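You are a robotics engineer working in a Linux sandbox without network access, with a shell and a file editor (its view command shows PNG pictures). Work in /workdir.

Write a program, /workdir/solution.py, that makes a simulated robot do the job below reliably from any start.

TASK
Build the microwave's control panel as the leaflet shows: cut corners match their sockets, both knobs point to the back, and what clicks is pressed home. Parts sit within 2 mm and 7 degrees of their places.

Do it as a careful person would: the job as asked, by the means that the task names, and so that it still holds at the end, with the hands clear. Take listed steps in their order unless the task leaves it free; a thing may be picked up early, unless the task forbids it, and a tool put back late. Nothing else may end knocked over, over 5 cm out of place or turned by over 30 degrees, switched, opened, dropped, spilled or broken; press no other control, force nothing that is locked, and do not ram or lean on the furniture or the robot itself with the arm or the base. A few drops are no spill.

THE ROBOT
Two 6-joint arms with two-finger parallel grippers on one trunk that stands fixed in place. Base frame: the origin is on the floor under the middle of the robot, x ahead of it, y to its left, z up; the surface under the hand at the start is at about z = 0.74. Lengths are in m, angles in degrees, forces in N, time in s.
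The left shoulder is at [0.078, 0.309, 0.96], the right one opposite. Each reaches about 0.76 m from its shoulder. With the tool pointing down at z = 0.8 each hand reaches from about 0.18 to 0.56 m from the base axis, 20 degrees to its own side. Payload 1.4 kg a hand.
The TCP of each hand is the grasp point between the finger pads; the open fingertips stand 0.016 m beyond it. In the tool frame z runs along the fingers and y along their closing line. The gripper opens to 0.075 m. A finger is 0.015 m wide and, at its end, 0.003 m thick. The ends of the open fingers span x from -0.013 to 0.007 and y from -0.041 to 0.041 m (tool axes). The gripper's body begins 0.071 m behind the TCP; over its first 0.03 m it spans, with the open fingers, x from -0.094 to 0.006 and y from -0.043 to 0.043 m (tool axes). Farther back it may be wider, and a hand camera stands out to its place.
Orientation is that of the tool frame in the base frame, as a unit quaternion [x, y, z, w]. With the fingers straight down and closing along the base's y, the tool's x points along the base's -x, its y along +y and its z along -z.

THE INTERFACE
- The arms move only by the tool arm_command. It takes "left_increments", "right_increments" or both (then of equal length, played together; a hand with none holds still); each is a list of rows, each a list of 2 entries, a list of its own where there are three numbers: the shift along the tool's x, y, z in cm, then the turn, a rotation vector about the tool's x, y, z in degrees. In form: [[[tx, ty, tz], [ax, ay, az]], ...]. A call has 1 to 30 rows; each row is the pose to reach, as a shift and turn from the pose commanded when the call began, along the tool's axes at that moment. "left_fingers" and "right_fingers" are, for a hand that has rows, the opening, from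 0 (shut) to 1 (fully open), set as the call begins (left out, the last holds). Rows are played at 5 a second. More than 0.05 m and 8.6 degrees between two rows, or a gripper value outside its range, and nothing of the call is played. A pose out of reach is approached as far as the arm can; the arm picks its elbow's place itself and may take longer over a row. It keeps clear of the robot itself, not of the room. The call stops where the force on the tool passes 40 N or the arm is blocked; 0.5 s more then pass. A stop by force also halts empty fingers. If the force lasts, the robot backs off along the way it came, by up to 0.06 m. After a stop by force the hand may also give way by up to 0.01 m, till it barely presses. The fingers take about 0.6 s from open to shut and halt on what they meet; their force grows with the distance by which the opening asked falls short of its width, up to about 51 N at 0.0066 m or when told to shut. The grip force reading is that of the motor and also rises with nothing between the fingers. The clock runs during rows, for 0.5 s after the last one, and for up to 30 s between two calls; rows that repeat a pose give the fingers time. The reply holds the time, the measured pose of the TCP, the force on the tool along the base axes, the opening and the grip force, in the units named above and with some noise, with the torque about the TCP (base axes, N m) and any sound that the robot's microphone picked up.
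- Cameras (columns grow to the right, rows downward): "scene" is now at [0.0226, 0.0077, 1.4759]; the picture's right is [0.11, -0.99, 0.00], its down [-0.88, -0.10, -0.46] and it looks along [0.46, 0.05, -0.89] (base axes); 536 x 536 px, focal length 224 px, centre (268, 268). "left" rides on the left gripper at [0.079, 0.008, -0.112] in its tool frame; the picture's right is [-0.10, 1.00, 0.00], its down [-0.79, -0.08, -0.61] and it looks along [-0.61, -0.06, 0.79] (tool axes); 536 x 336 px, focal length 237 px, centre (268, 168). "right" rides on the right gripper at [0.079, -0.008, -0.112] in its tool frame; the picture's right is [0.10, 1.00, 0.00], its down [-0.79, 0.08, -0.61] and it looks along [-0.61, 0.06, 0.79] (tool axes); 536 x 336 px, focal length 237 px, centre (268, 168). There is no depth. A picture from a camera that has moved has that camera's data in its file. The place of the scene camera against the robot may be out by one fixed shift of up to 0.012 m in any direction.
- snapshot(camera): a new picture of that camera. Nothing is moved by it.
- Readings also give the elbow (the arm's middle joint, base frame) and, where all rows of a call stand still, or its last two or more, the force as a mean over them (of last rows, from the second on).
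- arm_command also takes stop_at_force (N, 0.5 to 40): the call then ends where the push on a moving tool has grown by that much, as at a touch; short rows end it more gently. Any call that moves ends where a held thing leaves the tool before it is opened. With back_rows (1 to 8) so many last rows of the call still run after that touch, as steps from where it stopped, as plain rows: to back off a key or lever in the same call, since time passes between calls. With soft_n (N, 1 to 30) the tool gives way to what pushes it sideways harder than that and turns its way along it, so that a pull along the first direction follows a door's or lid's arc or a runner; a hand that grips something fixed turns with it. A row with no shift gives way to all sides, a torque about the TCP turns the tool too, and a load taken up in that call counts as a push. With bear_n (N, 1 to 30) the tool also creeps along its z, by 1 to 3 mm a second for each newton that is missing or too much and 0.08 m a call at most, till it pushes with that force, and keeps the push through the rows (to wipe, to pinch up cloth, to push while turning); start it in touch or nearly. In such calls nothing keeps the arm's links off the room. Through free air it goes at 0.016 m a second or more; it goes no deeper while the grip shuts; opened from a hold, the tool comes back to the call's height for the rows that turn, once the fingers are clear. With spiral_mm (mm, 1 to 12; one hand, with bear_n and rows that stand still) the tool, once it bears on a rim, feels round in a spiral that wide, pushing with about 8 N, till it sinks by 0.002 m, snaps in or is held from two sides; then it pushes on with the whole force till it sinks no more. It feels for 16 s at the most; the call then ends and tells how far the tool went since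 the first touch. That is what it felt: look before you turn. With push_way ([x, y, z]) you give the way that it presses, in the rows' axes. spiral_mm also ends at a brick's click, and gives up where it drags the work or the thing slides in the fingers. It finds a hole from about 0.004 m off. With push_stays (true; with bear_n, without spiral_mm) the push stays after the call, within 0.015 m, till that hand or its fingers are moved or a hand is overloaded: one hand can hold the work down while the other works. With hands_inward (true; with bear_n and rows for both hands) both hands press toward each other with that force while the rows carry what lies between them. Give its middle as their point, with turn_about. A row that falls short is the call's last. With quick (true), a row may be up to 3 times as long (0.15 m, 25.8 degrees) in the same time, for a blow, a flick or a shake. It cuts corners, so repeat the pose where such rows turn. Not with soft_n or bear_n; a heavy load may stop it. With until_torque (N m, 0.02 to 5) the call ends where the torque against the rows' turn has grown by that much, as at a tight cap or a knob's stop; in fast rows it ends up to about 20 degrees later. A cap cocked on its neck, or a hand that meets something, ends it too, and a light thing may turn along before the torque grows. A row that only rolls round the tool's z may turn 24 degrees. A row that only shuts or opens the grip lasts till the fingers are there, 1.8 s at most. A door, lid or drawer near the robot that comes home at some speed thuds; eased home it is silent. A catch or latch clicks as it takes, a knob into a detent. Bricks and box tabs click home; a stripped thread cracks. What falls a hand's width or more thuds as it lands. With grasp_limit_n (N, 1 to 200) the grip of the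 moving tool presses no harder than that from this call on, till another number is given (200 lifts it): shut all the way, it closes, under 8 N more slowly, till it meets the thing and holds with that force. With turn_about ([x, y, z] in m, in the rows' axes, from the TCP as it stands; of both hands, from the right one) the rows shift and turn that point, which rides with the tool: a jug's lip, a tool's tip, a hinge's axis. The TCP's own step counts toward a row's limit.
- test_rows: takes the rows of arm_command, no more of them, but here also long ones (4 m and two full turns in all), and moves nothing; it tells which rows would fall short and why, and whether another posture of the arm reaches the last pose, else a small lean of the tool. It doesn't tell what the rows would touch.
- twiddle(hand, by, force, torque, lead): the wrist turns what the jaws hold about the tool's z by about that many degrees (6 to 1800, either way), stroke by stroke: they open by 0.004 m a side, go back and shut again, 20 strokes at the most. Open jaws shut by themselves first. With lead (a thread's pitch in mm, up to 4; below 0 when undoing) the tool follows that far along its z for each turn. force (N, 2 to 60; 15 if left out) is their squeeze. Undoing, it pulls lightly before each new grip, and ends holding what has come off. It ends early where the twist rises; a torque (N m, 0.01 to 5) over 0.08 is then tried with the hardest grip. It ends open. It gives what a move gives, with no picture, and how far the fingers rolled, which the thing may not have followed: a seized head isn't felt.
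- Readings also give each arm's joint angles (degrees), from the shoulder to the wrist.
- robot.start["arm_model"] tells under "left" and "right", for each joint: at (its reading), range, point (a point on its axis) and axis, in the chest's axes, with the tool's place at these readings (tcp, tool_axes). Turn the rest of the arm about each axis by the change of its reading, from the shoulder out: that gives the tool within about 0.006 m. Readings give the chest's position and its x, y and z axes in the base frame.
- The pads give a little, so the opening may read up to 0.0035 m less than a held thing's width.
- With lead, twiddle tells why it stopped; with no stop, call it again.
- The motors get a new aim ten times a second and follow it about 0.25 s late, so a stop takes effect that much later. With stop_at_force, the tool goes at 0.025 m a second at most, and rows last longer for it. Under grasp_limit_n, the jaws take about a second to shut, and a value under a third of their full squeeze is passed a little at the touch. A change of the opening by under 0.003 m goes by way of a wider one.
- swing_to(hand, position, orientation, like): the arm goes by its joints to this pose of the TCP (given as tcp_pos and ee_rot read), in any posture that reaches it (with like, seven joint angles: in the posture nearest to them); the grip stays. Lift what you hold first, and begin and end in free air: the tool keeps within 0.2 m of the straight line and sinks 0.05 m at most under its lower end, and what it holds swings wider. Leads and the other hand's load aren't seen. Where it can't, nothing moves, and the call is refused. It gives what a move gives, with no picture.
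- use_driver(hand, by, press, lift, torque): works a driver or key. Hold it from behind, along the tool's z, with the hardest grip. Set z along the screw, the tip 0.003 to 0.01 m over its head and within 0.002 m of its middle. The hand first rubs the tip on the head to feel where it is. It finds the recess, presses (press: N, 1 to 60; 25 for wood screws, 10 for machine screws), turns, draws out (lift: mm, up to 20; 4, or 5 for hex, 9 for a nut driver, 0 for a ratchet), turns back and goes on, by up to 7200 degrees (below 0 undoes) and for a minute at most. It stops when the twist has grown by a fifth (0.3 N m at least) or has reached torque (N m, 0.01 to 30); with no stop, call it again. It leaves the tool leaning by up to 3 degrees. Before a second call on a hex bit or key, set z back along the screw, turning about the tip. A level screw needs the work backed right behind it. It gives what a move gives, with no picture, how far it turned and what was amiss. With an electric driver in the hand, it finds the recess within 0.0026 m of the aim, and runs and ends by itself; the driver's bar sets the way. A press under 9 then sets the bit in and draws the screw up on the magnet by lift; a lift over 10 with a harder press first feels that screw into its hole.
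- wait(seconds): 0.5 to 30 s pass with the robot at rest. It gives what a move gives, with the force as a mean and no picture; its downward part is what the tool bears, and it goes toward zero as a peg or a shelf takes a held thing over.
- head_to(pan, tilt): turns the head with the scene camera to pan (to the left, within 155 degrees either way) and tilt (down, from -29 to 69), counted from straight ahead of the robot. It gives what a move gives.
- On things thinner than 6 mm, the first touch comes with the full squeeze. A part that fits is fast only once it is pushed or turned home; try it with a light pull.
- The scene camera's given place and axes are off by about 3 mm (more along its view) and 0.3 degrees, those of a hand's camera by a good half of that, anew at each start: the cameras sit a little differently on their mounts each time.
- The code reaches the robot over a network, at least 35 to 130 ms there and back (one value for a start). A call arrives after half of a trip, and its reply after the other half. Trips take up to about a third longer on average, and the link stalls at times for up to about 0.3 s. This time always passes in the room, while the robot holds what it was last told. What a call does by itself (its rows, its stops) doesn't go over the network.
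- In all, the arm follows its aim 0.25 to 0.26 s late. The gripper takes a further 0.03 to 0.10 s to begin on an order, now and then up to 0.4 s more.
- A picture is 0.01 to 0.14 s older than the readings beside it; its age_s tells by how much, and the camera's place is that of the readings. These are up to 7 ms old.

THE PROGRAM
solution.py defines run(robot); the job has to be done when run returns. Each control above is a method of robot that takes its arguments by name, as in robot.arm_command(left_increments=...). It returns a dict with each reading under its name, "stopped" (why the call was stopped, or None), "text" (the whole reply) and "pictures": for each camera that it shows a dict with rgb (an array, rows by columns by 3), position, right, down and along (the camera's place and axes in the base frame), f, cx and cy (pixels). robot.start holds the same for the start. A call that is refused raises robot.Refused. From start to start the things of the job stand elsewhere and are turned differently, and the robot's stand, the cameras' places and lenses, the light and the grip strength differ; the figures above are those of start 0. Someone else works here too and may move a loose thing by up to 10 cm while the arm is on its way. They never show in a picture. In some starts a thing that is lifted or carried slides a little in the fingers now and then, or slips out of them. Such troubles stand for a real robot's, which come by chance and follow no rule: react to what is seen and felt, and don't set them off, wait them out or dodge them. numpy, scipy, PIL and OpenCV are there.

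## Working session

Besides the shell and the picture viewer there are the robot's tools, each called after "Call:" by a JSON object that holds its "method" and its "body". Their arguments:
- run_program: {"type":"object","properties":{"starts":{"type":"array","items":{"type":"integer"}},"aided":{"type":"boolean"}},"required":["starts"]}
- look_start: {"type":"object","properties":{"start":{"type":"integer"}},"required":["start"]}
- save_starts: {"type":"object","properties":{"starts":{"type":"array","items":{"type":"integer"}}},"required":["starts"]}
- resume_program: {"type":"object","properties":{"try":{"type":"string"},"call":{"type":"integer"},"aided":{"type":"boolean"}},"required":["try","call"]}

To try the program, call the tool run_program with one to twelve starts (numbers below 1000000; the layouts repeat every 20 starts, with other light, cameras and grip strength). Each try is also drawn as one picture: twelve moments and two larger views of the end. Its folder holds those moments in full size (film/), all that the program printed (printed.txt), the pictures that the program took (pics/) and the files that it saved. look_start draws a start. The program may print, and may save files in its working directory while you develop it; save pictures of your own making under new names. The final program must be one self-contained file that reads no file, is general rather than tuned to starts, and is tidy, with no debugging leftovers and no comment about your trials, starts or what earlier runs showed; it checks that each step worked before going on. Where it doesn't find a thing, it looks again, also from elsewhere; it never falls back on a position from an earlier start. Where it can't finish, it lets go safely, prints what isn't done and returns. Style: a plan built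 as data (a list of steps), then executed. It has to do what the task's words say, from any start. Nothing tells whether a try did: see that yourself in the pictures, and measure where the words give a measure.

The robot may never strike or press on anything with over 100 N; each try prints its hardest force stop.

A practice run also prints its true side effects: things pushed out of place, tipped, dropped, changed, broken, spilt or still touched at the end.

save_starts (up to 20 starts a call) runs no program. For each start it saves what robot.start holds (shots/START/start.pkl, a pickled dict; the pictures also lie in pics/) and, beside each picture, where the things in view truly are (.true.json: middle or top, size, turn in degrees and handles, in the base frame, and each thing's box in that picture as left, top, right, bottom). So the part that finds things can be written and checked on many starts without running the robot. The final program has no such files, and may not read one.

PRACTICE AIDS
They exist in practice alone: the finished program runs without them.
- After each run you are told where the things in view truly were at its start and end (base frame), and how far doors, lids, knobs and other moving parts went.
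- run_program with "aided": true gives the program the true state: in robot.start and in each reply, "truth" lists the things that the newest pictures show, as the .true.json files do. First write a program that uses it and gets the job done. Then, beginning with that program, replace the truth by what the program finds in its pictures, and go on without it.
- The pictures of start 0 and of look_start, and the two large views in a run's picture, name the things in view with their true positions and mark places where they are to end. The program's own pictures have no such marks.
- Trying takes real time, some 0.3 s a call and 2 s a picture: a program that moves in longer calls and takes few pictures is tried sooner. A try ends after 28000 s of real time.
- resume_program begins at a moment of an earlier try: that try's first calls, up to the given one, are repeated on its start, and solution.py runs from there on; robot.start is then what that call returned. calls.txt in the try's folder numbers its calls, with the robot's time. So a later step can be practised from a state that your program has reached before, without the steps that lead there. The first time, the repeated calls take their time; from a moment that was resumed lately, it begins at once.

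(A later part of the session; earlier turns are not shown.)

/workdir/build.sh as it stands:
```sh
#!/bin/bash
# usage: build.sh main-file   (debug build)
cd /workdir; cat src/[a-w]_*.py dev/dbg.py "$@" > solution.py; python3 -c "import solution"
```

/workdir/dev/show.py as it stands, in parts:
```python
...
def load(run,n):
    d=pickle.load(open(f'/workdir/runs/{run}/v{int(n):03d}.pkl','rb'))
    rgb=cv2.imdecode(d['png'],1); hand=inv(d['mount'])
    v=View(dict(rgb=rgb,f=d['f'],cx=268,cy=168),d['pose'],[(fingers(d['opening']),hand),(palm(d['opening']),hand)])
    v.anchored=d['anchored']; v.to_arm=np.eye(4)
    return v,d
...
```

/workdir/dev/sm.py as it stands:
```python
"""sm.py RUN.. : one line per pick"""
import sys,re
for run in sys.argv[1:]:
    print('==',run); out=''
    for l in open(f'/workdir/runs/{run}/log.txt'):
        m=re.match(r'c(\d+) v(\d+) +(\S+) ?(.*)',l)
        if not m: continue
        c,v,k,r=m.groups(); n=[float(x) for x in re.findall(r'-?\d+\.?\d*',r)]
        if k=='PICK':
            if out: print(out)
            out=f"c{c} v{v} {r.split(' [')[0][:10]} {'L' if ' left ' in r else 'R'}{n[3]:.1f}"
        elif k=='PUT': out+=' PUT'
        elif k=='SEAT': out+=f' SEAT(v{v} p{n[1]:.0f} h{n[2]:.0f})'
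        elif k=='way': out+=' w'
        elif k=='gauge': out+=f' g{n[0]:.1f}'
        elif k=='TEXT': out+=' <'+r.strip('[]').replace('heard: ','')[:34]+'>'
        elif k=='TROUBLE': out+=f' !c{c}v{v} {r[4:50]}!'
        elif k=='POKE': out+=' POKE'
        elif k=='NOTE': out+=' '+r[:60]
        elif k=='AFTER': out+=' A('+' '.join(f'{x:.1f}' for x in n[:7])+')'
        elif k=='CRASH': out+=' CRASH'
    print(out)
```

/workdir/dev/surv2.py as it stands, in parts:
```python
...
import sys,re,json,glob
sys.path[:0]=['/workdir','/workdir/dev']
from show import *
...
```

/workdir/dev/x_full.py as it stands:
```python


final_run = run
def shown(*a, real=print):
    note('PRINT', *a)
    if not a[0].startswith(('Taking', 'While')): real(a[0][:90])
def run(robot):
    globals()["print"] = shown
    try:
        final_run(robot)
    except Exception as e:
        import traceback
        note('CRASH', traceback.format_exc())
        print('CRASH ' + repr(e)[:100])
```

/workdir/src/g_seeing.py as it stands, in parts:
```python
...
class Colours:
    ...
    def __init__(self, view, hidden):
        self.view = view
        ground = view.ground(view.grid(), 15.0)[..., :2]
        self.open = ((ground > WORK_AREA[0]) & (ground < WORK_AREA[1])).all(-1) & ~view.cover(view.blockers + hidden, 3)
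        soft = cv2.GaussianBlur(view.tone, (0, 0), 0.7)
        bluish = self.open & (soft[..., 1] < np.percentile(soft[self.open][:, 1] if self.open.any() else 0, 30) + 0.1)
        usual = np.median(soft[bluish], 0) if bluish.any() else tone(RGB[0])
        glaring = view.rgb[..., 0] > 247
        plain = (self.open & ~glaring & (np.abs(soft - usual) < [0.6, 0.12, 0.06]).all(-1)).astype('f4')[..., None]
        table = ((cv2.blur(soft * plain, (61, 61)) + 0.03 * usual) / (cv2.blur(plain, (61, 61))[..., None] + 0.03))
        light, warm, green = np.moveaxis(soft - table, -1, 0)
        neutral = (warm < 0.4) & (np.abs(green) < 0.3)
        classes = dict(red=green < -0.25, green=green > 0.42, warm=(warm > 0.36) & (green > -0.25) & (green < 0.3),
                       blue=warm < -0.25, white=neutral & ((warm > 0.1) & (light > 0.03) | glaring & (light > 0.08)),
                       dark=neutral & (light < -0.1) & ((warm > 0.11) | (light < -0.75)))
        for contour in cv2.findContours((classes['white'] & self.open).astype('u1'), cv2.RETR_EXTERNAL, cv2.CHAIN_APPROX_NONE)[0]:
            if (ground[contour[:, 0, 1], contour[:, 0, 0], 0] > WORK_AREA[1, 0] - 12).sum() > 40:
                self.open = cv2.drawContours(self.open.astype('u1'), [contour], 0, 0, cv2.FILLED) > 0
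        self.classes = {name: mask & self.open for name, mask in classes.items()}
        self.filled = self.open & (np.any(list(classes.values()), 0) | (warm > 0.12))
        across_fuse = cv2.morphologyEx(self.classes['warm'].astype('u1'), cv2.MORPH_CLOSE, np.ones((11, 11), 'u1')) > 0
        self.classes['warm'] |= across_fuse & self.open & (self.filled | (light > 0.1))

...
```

```bash
cd /workdir && python3 dev/sm.py 049_start174 | cut -c1-330; python3 dev/sm.py 049_start175 | cut -c1-260
```

```text
== 049_start174
c135 v39 fuse L1.0 PUT
c157 v45 fuse L0.0 table -0.51 SEAT(v50 p22 h0) lay -0.26 1.46 -0.15 A(1.0 -0.1 1.3 4.6 -0.6 0.0 -0.0) centre width 31.20 0.95 A(1.0 0.0 0.5 4.8 0.7 0.0 0.0) POKE <snap> A(1.0 -0.0 0.8 0.0 -0.4 -0.0 -0.3)
c213 v59 buzzer L0.0 SEAT(v64 p19 h-120) w <snap>
c242 v67 relay L1.3 PUT
c285 v75 relay L0.4 SEAT(v80 p16 h0) w <snap>
c322 v82 display mo L0.0 SEAT(v88 p16 h-89) w <snap>
c356 v90 timer L1.8 PUT
c396 v98 timer L0.3 SEAT(v103 p9 h-90) w A(1.0 -0.1 0.2 -0.3 0.5 1.5 0.7)
c429 v107 selector R1.2 PUT
c458 v114 selector L0.0 SEAT(v119 p17 h-90) w A(1.0 -0.1 0.4 -0.4 1.1 2.8 -0.1)
c491 v123 microswitc R0.4 SEAT(v128 p29 h90) w w <snap>
c534 v132 microswitc R1.9 PUT
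c556 v138 microswitc L0.0 SEAT(v143 p25 h0) w <snap>
c585 v145 door plung R0.0 SEAT(v150 p23 h90) w A(1.0 0.3 -0.7 1.6 -1.4 -2.6 -0.9)
c616 v154 start keyc L0.0 SEAT(v159 p17 h-90) w A(1.0 0.0 -0.1 -0.0 0.1 -0.6 -0.7)
c650 v163 stop keyca R0.5 SEAT(v168 p38 h90) w A(1.0 0.0 0.1 -0.1 0.3 0.5 -0.2) A(2.0 0.1 0.3 0.7 0.6 -0.1 -0.3) A(2.0 -0.2 0.7 0.9 1.1 1.3 0.0) A(2.0 -0.2 -0.5 -0.1 -0.5 -1.1 0.0) A(1.0 0.4 -0.1 0.7 0.6 -0.4 -1.8) A(2.0 0.1 0.0 1.1 0.6 0.0 -1.4)
c716 v181 fascia L1.2 !c719v182 fascia is not where it was! search fascia [487.37 373.92 18.07] 3 [489.70 375.40 11.52]  A(2.0 -0.1 0.3 0.3 0.3 1.0 -0.2) A(2.0 -0.4 0.7 0.9 0.8 1.5 -0.2) A(2.0 -0.1 -0.2 0.3 -0.3 -1.3 0.4) A(1.0 0.2 -0.1 0.8 -0.1 -0.3 -2.0) A(2.0 -0.1 0.0 1.1 0.6 0.6 -0.8)
c778 v197 fascia L1.2 <stopped in row 5 (left hand): the > !c788v201 left arm was stopped: stopped in row 5 (left h! realigned [-0.06 -0.09 0.19 -0.10 -0.00 0.06] search fascia [492.31 376.31 11.24] 3 [490.87 376.94 12.81]  A(2.0 -0.0 0.3 0.4 0.6 -0.2 -0.3) A(2.0 -0.3 0.6 0.8 0.7 1.4 0.2) A(2.0 -0.1 -0.6 0.3 -0.9 -0.9 -0.3) A(1.
c848 v216 fascia L1.2 SEAT(v221 p8 h90) <stopped in row 9 (left hand): the > !c862v221 left arm was stopped: stopped in row 9 (left h! realigned [0.06 0.00 0.09 -0.10 0.01 0.06] search fascia [443.79 343.29 26.47] 3 [438.09 345.82 14.44]  search fascia [489.67 335.10 15.22] 3 [487.07 346.08 14.50]  A(2.0 -0.1 0.3 0.4 0.5 1.1 -0.
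c934 v239 fascia L1.0 PUT
c955 v245 fascia L0.0 SEAT(v250 p16 h-90) w <snap>
c983 v253 bezel L0.0 SEAT(v258 p16 h0) w <snap>
c1010 v260 small knob L1.9 SEAT(v265 p-4 h-91) w w w w !c1061v275 small knob does not go in! set down 0.16 0.25 PUT
c1073 v276 small knob L0.4 SEAT(v281 p12 h-123) w <snap> A(1.0 0.2 0.3 0.1 1.6 3.4 -0.6)
c1101 v284 large knob L0.0 SEAT(v289 p17 h1) w <snap> A(1.0 0.1 0.1 0.2 -0.2 1.7 1.9) A(2.0 0.1 0.1 0.4 1.1 3.0 1.3) A(2.0 -0.2 -0.2 0.3 1.3 3.3 2.5)
== 049_start175
c142 v40 fuse L1.2 PUT
c164 v46 fuse R0.2 table 1.92 SEAT(v53 p29 h1) lay 0.14 -1.28 -0.89 A(1.0 -0.0 -0.6 4.8 -0.6 -0.0 0.0) centre width 31.20 1.27 A(1.0 -0.1 -0.1 4.4 -0.8 -0.0 -0.1) POKE <snap> A(1.0 0.1 -0.6 0.2 0.7 0.0 0.4)
c242 v62 buzzer R0.0 PUT
c262 v68 buzzer R0.0 SEAT(v73 p24 h-30) w <snap>
c291 v75 relay L1.2 PUT
c311 v81 relay L0.2 SEAT(v86 p31 h1) w <snap>
c347 v89 display mo L0.5 SEAT(v94 p37 h-88) w <snap>
c446 v112 timer L1.6 PUT
c469 v118 timer R0.6 SEAT(v123 p37 h91) w A(1.0 -0.1 0.5 0.6 0.8 -0.1 1.5)
c508 v127 selector L3.5 PUT
c532 v133 selector L1.5 SEAT(v138 p42 h-89) w A(1.0 0.1 -0.1 0.4 0.2 0.9 -2.1)
c570 v142 microswitc R5.4 PUT
c590 v148 microswitc R0.0 SEAT(v153 p23 h1) w <snap>
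c620 v155 microswitc R0.0 PUT
c640 v161 microswitc R0.2 SEAT(v166 p29 h91) w <snap>
c668 v168 door plung R0.0 SEAT(v173 p24 h91) w A(1.0 0.2 -0.0 0.8 -0.6 -0.2 -0.5)
c701 v177 start keyc R0.2 SEAT(v182 p30 h91) w A(1.0 -0.1 -0.2 0.8 0.3 0.9 -0.7)
c735 v186 stop keyca R0.4 SEAT(v191 p32 h91) w A(1.0 0.1 0.0 0.7 0.1 -1.6 0.4) A(2.0 0.2 0.3 0.5 0.6 -0.8 0.7) A(2.0 0.1 0.2 0.9 0.5 -0.7 0.1) A(2.0 0.3 -0.0 0.5 -0.2 -0.4 -0.2) A(1.0 -0.4 -0.3 0.7 -0.7 1.2 -0.5) A(1.0 0.1 -0.0 0.6 0.8 -1.3 1.1)
c797 v203 fascia R4.8 slid [0 0 2 0 1 0] 0.83 PUT
c825 v209 fascia R0.5 SEAT(v214 p36 h91) w <snap>
c859 v217 bezel L0.1 SEAT(v222 p22 h1) w <snap>
c888 v224 small knob R0.2 SEAT(v229 p30 h2) w w <snap> A(1.0 0.2 0.1 0.8 0.8 -0.7 -0.6)
c927 v234 large knob R0.0 SEAT(v239 p23 h1) w <snap> A(1.0 0.5 0.1 0.5 -0.0 -0.5 -0.5) A(2.0 0.2 0.0 1.0 0.7 -0.8 0.5) A(2.0 0.7 -0.3 0.9 0.7 -1.0 0.0)
```

```bash
cd /workdir && cat > /tmp/w.py <<'E'
import sys,glob,pickle,cv2,numpy as np
for run in sorted(glob.glob('runs/04[689]_*')):
    out=[]
    for side,ns in (('L',range(1,10)),('R',range(10,17))):
        H=[]
        for n in ns:
            try: d=pickle.load(open(f'{run}/v{n:03d}.pkl','rb'))
            except: continue
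            H.append(cv2.blur(cv2.imdecode(d['png'],1),(5,5)).reshape(-1,3))
        if not H: continue
        H=np.vstack(H); out.append(f"{np.percentile(H,99.99,axis=0).astype(int)} {np.percentile(H,99.7,axis=0).astype(int)} med {np.median(H,0).astype(int)}")
    print(run[5:],*out)
E
python3 /tmp/w.py
```

```text
046_start109 [234 233 228] [228 223 215] med [103 111 106] [255 255 255] [255 255 255] med [126 134 131]
046_start129 [255 253 244] [255 250 241] med [106 113 121] [253 243 231] [247 238 226] med [ 99 108 112]
046_start139 [250 252 253] [240 243 241] med [116 130 139] [255 255 255] [254 255 255] med [116 131 141]
046_start159 [255 255 255] [255 252 237] med [111 123 131] [255 255 247] [255 255 242] med [107 118 124]
046_start179 [255 255 255] [255 254 244] med [115 123 130] [255 255 255] [236 236 233] med [105 118 125]
046_start49 [255 255 255] [255 255 247] med [103 109 114] [246 240 228] [243 237 224] med [ 98 107 112]
046_start59 [255 255 255] [255 255 253] med [108 123 134] [255 253 245] [251 249 241] med [102 115 124]
046_start89 [252 251 250] [249 249 248] med [104 117 130] [255 255 255] [255 255 255] med [110 124 136]
048_start155 [255 255 255] [255 255 255] med [146 151 150] [255 248 234] [254 247 232] med [123 130 129]
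048_start156 [255 255 246] [246 242 231] med [104 114 121] [234 230 221] [230 226 216] med [ 95 105 112]
048_start157 [255 255 255] [255 255 255] med [139 148 155] [255 255 244] [251 245 234] med [119 127 130]
048_start158 [255 255 244] [255 255 239] med [115 127 132] [255 255 253] [255 252 247] med [114 125 135]
048_start160 [255 255 255] [255 255 255] med [126 145 159] [255 255 255] [255 255 255] med [111 130 142]
048_start161 [255 255 255] [255 255 255] med [124 137 155] [250 255 255] [240 254 255] med [103 125 144]
048_start163 [255 255 255] [255 255 255] med [150 146 144] [244 243 237] [242 241 236] med [107 115 124]
048_start165 [255 255 255] [254 254 246] med [124 137 144] [255 255 255] [255 255 255] med [128 137 141]
048_start167 [229 226 217] [225 222 212] med [103 112 112] [232 225 210] [229 222 207] med [ 99 103 100]
048_start169 [255 255 255] [255 255 249] med [118 133 142] [255 244 231] [255 243 229] med [107 115 122]
048_start173 [249 255 255] [247 255 255] med [115 134 147] [255 255 251] [255 255 250] med [112 128 139]
048_start199 [255 255 255] [255 255 255] med [145 157 167] [255 255 255] [255 255 255] med [131 153 172]
049_start162 [255 255 249] [255 252 239] med [113 124 131] [255 250 241] [255 247 238] med [106 115 122]
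049_start164 [253 249 242] [245 240 232] med [103 114 124] [255 249 236] [251 237 220] med [ 97 104 110]
049_start166 [241 228 214] [236 222 205] med [ 98 102 104] [242 227 215] [238 223 211] med [ 97 101 105]
049_start168 [255 255 255] [255 255 254] med [135 136 131] [255 255 255] [255 255 255] med [149 154 144]
049_start170 [242 236 222] [236 229 216] med [103 115 123] [255 255 248] [255 253 245] med [ 95 108 116]
049_start171 [255 255 254] [255 255 242] med [109 122 130] [255 255 248] [255 255 245] med [101 111 118]
049_start172 [233 237 237] [230 234 230] med [109 122 130] [220 218 209] [215 213 204] med [ 98 108 115]
049_start174 [255 255 255] [255 255 253] med [121 123 112] [242 239 236] [241 234 229] med [103 106 103]
049_start175 [255 254 255] [249 233 234] med [113 116 123] [255 255 255] [255 255 255] med [120 135 156]
049_start177 [255 255 241] [255 254 236] med [110 116 112] [255 255 255] [255 255 248] med [115 121 121]
049_start178 [255 255 254] [255 255 248] med [117 123 130] [241 235 221] [236 230 215] med [103 111 116]
049_start219 [255 255 255] [255 255 255] med [134 143 140] [255 255 255] [255 255 255] med [136 144 141]
```

```bash
cd /workdir && awk -v a=714 -v b=960 '{c=substr($1,2)+0; if (c>=a&&c<=b) print}' runs/049_start174/log.txt | grep -v -E "anchor|AFTER|settle" | cut -c1-210 | head -70
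```

```text
c716 v181 PICK fascia [420.71 350.34] -176.22 left cost 1.25 width 58 opening 75.00 short 0.00 tip 5 pitch 8.00 heading 3.79
c719 v182   recognise fascia [-2.79 0.52 0.02 0.00 0.00 1.23] 0.24 [0.15 0.21 0.13]
c719 v182   inspect [423.53 350.00 -0.06] -174.99 0.24 []
c719 v182   saw grooved block [464.13 467.81] 83.90 233.41 [0.80]
c719 v182   saw fascia [488.67 375.00] -174.77 216.69 [0.56]
c719 v182   fuse 0.42 [-0.99 0.99 11.91 0.05 -0.11 1.16]
c719 v182 PRINT Taking up the fascia again: the fascia is not where it was.
c719 v182 TROUBLE the fascia is not where it was
c743 v188 NOTE search fascia [487.37 373.92 18.07] 3 [489.70 375.40 11.52] 4.13 -174.60 1.15 []
c778 v197 PICK fascia [488.69 376.20] -174.60 left cost 1.25 width 58 opening 75.00 short 0.00 tip 5 pitch 8.00 heading 5.40
c781 v198   recognise fascia [0.24 1.40 -0.29 -0.00 0.22 -0.16] 0.86 [0.19 0.62 0.19]
c781 v198   inspect [488.58 374.78 -0.29] -174.77 0.86 []
c783 v199   track [-0.13 -0.22 -0.77 -0.07 0.15 0.04] 0.86 z -0.57 tool [-1.81 0.55 -16.69 0.44 -0.06 0.01]
c785 v200   track [-0.25 0.58 0.37 0.01 0.03 -0.01] 0.86 z -0.20 tool [-0.17 0.91 -0.56 0.58 0.29 0.19]
c786 v200   gripped 57.60 50.30
c787 v201   in hand [-0.02 0.15 -0.29 -0.08 0.20 0.39] 0.86 opening 57.60
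c788 v201 TEXT [stopped in row 5 (left hand): the held thing left the tool; the commanded pose is now the measured one]
c788 v201 PRINT Taking up the fascia again: the left arm was stopped: stopped in row 5 (left hand): the held thing left the tool; the commanded pose is now the measured one.
c788 v201 TROUBLE the left arm was stopped: stopped in row 5 (left hand): the held thing left the tool; the commanded pose is now the measured one
c789 v201 NOTE realigned [-0.06 -0.09 0.19 -0.10 -0.00 0.06]
c813 v207 NOTE search fascia [492.31 376.31 11.24] 3 [490.87 376.94 12.81] 0.19 -175.14 1.07 []
c848 v216 PICK fascia [489.96 376.87] -175.14 left cost 1.25 width 58 opening 75.00 short 0.00 tip 5 pitch 8.00 heading 4.86
c851 v217   recognise fascia [-0.60 0.69 -0.45 -0.00 0.12 -0.05] 0.86 [0.20 0.62 0.18]
c851 v217   inspect [490.62 376.24 -0.45] -175.19 0.86 []
c853 v218   track [-0.26 -0.06 -0.61 -0.10 0.16 -0.08] 0.86 z -0.03 tool [-2.13 -0.01 -16.12 0.29 0.22 0.01]
c855 v219   track [0.04 -0.09 -0.28 -0.03 0.07 0.10] 0.86 z -0.31 tool [-0.69 0.14 -0.25 0.32 0.41 -0.01]
c856 v219   gripped 57.50 50.20
c857 v220   in hand [-0.09 -0.05 0.15 -0.05 0.01 0.04] 0.86 opening 57.50
c859 v221   in hand [-0.01 0.02 -0.05 -0.03 0.04 0.01] 0.83 opening 57.50
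c860 v221 SEAT -89.67 pitch 7.54 heading 90.30 leeway 5.57 tip 2.53
c862 v221 TEXT [stopped in row 9 (left hand): the held thing left the tool; the commanded pose is now the measured one]
c862 v221 PRINT Taking up the fascia again: the left arm was stopped: stopped in row 9 (left hand): the held thing left the tool; the commanded pose is now the measured one.
c862 v221 TROUBLE the left arm was stopped: stopped in row 9 (left hand): the held thing left the tool; the commanded pose is now the measured one
c863 v221 NOTE realigned [0.06 0.00 0.09 -0.10 0.01 0.06]
c887 v227 NOTE search fascia [443.79 343.29 26.47] 3 [438.09 345.82 14.44] 6.01 -179.75 0.84 []
c899 v230 NOTE search fascia [489.67 335.10 15.22] 3 [487.07 346.08 14.50] 4.29 -179.50 1.11 []
c934 v239 PICK fascia [486.20 345.15] -179.50 left cost 1.02 width 58 opening 75.00 short 0.00 tip 5 pitch 16.00 heading 0.50
c937 v240   recognise fascia [-0.56 -0.72 1.35 0.19 0.44 -0.06] 0.84 [0.17 0.58 0.16]
c937 v240   inspect [486.75 345.87 1.35] -179.56 0.84 []
c939 v241   track [0.19 0.56 0.03 1.17 0.04 0.07] 0.85 z 1.68 tool [-5.22 -1.40 -14.11 -1.15 0.10 0.66]
c942 v242   track [0.14 -0.34 0.06 0.48 0.03 -0.02] 0.85 z 1.74 tool [0.62 -0.68 1.04 -1.81 0.36 0.41]
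c943 v242   gripped 57.60 49.60
c944 v243   in hand [0.08 0.26 0.03 0.43 -0.01 -0.13] 0.85 opening 57.60
c946 v244   in hand [-0.09 0.08 -0.04 0.33 0.03 -0.01] 0.84 opening 57.60
c947 v244 PUT [410.00 280.00] -90.00
c950 v245   in hand [0.01 0.04 -0.15 0.38 0.05 -0.00] 0.81 opening 57.60
c951 v245   down [0.03 -0.21 0.58 0.02 0.15 0.27]
c955 v245 PICK fascia [409.79 279.97] -89.73 left cost 0.01 width 58 opening 75.00 short 0.00 tip 5 pitch 16.00 heading -89.73
c959 v246   recognise fascia [0.64 -0.68 -0.22 -0.02 -0.13 -0.09] 0.84 [0.11 0.66 0.08]
c959 v246   inspect [409.11 279.33 -0.22] -89.82 0.84 []
```

```bash
cd /workdir && python3 - <<'E'
import sys; sys.path.insert(0,'/workdir/dev'); from ed import *
sub('g_seeing.py',"glaring = view.rgb[..., 0] > 247","glaring = soft[..., 0] > max(soft[..., 0].max(), np.log(235)) - 0.06")
E
./build.sh dev/x_full.py
R="049_start168 049_start219 048_start155 048_start163 048_start199 048_start157 048_start156 049_start162"
for g in "0.88 1 1 1" "1 1 1 1" "1.15 1 1 1"; do echo "== $g"; python3 dev/surv2.py $g $R | grep -v '\[\]$' | cut -c1-250; done; awk -v a=1008 -v b=1075 '{c=substr($1,2)+0; if (c>=a&&c<=b) print}' runs/049_start174/log.txt | grep -v -E "anchor|AFTER|settle" | cut -c1-190 | head -50
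```

```text
== 0.88 1 1 1
049_start168 16 0.77 ['X microswitch [401 179] 0.76']
048_start155 14 0.79 ['MISS timer [573 189]', 'X grooved block [570 185] 0.79', 'X selector [724 321] 0.82', 'X microswitch [ 612 -195] 0.60']
048_start199 16 0.77 ['X fuse [ 802 -339] 0.46']
048_start157 16 0.79 ['X buzzer [ 591 -453] 0.47']
== 1 1 1 1
049_start168 16 0.78 ['X microswitch [401 179] 0.77']
048_start155 14 0.8 ['MISS timer [573 189]', 'X grooved block [570 185] 0.79', 'X selector [724 321] 0.83', 'X microswitch [ 612 -195] 0.62']
048_start199 16 0.78 ['X fuse [ 802 -339] 0.45']
048_start157 16 0.8 ['X buzzer [ 591 -453] 0.47']
== 1.15 1 1 1
049_start168 16 0.78 ['X microswitch [401 179] 0.78']
048_start155 14 0.81 ['X selector [724 322] 0.84', 'X microswitch [ 612 -195] 0.64']
048_start199 16 0.79 ['X fuse [ 802 -339] 0.45']
048_start157 16 0.8 ['X buzzer [ 591 -453] 0.48']
c1009 v260 CHECKPOINT
c1010 v260 PICK small knob [217.98 69.07] -27.94 left cost 1.92 width 28 opening 48.00 short 0.00 tip 5 pitch -6.00 heading -27.95
c1013 v261   inspect [220.33 67.66 -0.04] -29.15 0.85 []
c1015 v262   track [0.03 -0.40 -0.15 -0.33 0.44 0.40] 0.84 z -0.73 tool [2.25 -0.03 -13.81 -0.24 -0.43 0.24]
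c1017 v263   track [-0.09 0.29 -0.18 -0.02 0.27 -0.08] 0.81 z -0.91 tool [0.30 0.39 -0.27 -0.93 -0.76 0.62]
c1018 v263   gripped 26.80 50.10
c1019 v264   in hand [0.08 -0.01 -0.23 -0.16 0.77 0.14] 0.81 opening 26.80
c1021 v265   in hand [0.01 0.01 -0.12 -0.11 0.24 0.06] 0.82 opening 26.80
c1022 v265 SEAT -89.67 pitch -4.22 heading -90.66 leeway 29.18 tip 5.37
c1025 v266   in hand [-0.03 0.03 -0.01 0.02 0.21 0.27] 0.82 opening 26.80
c1025 v266   MISS True [2.70 2.93 26.39 0.20 0.06 0.09] []
c1025 v266  way [-1.00 0.00]
c1027 v267   in hand [-0.04 0.03 -0.09 0.03 0.24 0.03] 0.82 opening 26.80
c1027 v267   MISS True [-1.94 0.13 15.88 0.51 -11.93 -0.09] []
c1028 v267    felt [0.00 0.00 -2.20] [-1.84 0.64 7.27 0.29 -12.58 0.02]
c1029 v267    felt [1.00 -0.00 -2.20] [2.19 -1.02 7.09 -0.19 -12.93 -0.32]
c1030 v267    felt [1.80 -0.00 -2.20] [4.12 -0.99 6.01 -0.24 -12.84 -0.14]
c1031 v268   in hand [-0.02 0.03 -0.01 0.02 0.19 0.18] 0.84 opening 26.80
c1031 v268   MISS True [3.38 -0.94 6.20 -0.37 -12.51 0.05] []
c1033 v268  way [-0.71 0.71]
c1035 v269   in hand [-0.02 0.01 -0.03 0.01 0.16 0.16] 0.83 opening 26.80
c1035 v269   MISS True [-0.82 2.39 14.85 -8.79 -8.72 0.22] []
c1036 v269    felt [0.00 0.00 -2.20] [-1.00 1.48 6.37 -8.78 -8.68 0.04]
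c1037 v269    felt [0.71 -0.71 -2.20] [3.47 -2.13 5.37 -9.17 -9.38 -0.22]
c1038 v269    felt [1.27 -1.27 -2.20] [2.73 -2.65 5.24 -9.26 -9.30 -0.27]
c1039 v269    felt [1.84 -1.84 -2.20] [3.89 -3.56 6.53 -9.50 -9.34 -0.49]
c1040 v270   in hand [-0.01 0.00 -0.03 -0.00 0.13 -0.05] 0.83 opening 26.80
c1040 v270   MISS True [3.28 -2.96 6.40 -9.45 -9.18 -0.43] []
c1042 v270  way [-0.71 -0.71]
c1044 v271   in hand [-0.01 0.00 -0.01 0.01 0.10 -0.11] 0.83 opening 26.80
c1044 v271   MISS True [0.44 -2.81 15.59 9.01 -8.68 -0.41] []
c1046 v272   in hand [0.02 -0.01 0.03 0.01 -0.02 0.05] 0.84 opening 26.80
c1046 v272   MISS True [0.03 -0.94 16.68 9.12 -8.95 -0.03] []
c1047 v272    felt [0.00 0.00 -2.20] [0.18 -1.23 6.36 9.00 -9.08 0.16]
c1048 v272    felt [0.71 0.71 -2.20] [-0.21 -0.96 6.76 8.33 -8.83 0.35]
c1049 v272    felt [1.27 1.27 -2.20] [3.12 3.94 6.46 9.44 -9.42 -0.03]
c1050 v273   in hand [0.05 -0.01 0.06 -0.01 -0.16 0.03] 0.84 opening 26.80
c1050 v273   MISS True [2.82 3.50 6.33 9.42 -9.50 0.06] []
c1052 v273  way [-0.00 -1.00]
c1055 v274   in hand [0.06 0.00 0.09 -0.01 -0.24 0.07] 0.83 opening 26.80
c1055 v274   MISS True [0.48 -1.88 15.43 12.29 -0.39 0.19] []
c1056 v274    felt [0.00 0.00 -2.20] [1.32 -2.21 6.46 12.46 0.15 -0.06]
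c1057 v274    felt [0.00 1.00 -2.20] [0.24 -1.72 6.24 11.92 -0.11 -0.25]
c1058 v274    felt [0.00 1.80 -2.20] [1.08 4.64 5.76 13.00 -0.22 -0.41]
c1059 v275   in hand [0.01 -0.02 0.00 -0.02 -0.07 -0.03] 0.82 opening 26.80
c1059 v275   MISS True [1.42 4.29 6.02 12.97 -0.35 -0.46] []
c1061 v275 PRINT Taking up the small knob again: the small knob does not go in.
c1061 v275 TROUBLE the small knob does not go in
c1064 v275 NOTE set down 0.16 0.25
c1064 v275 PUT [410.04 159.98] 61.61
```

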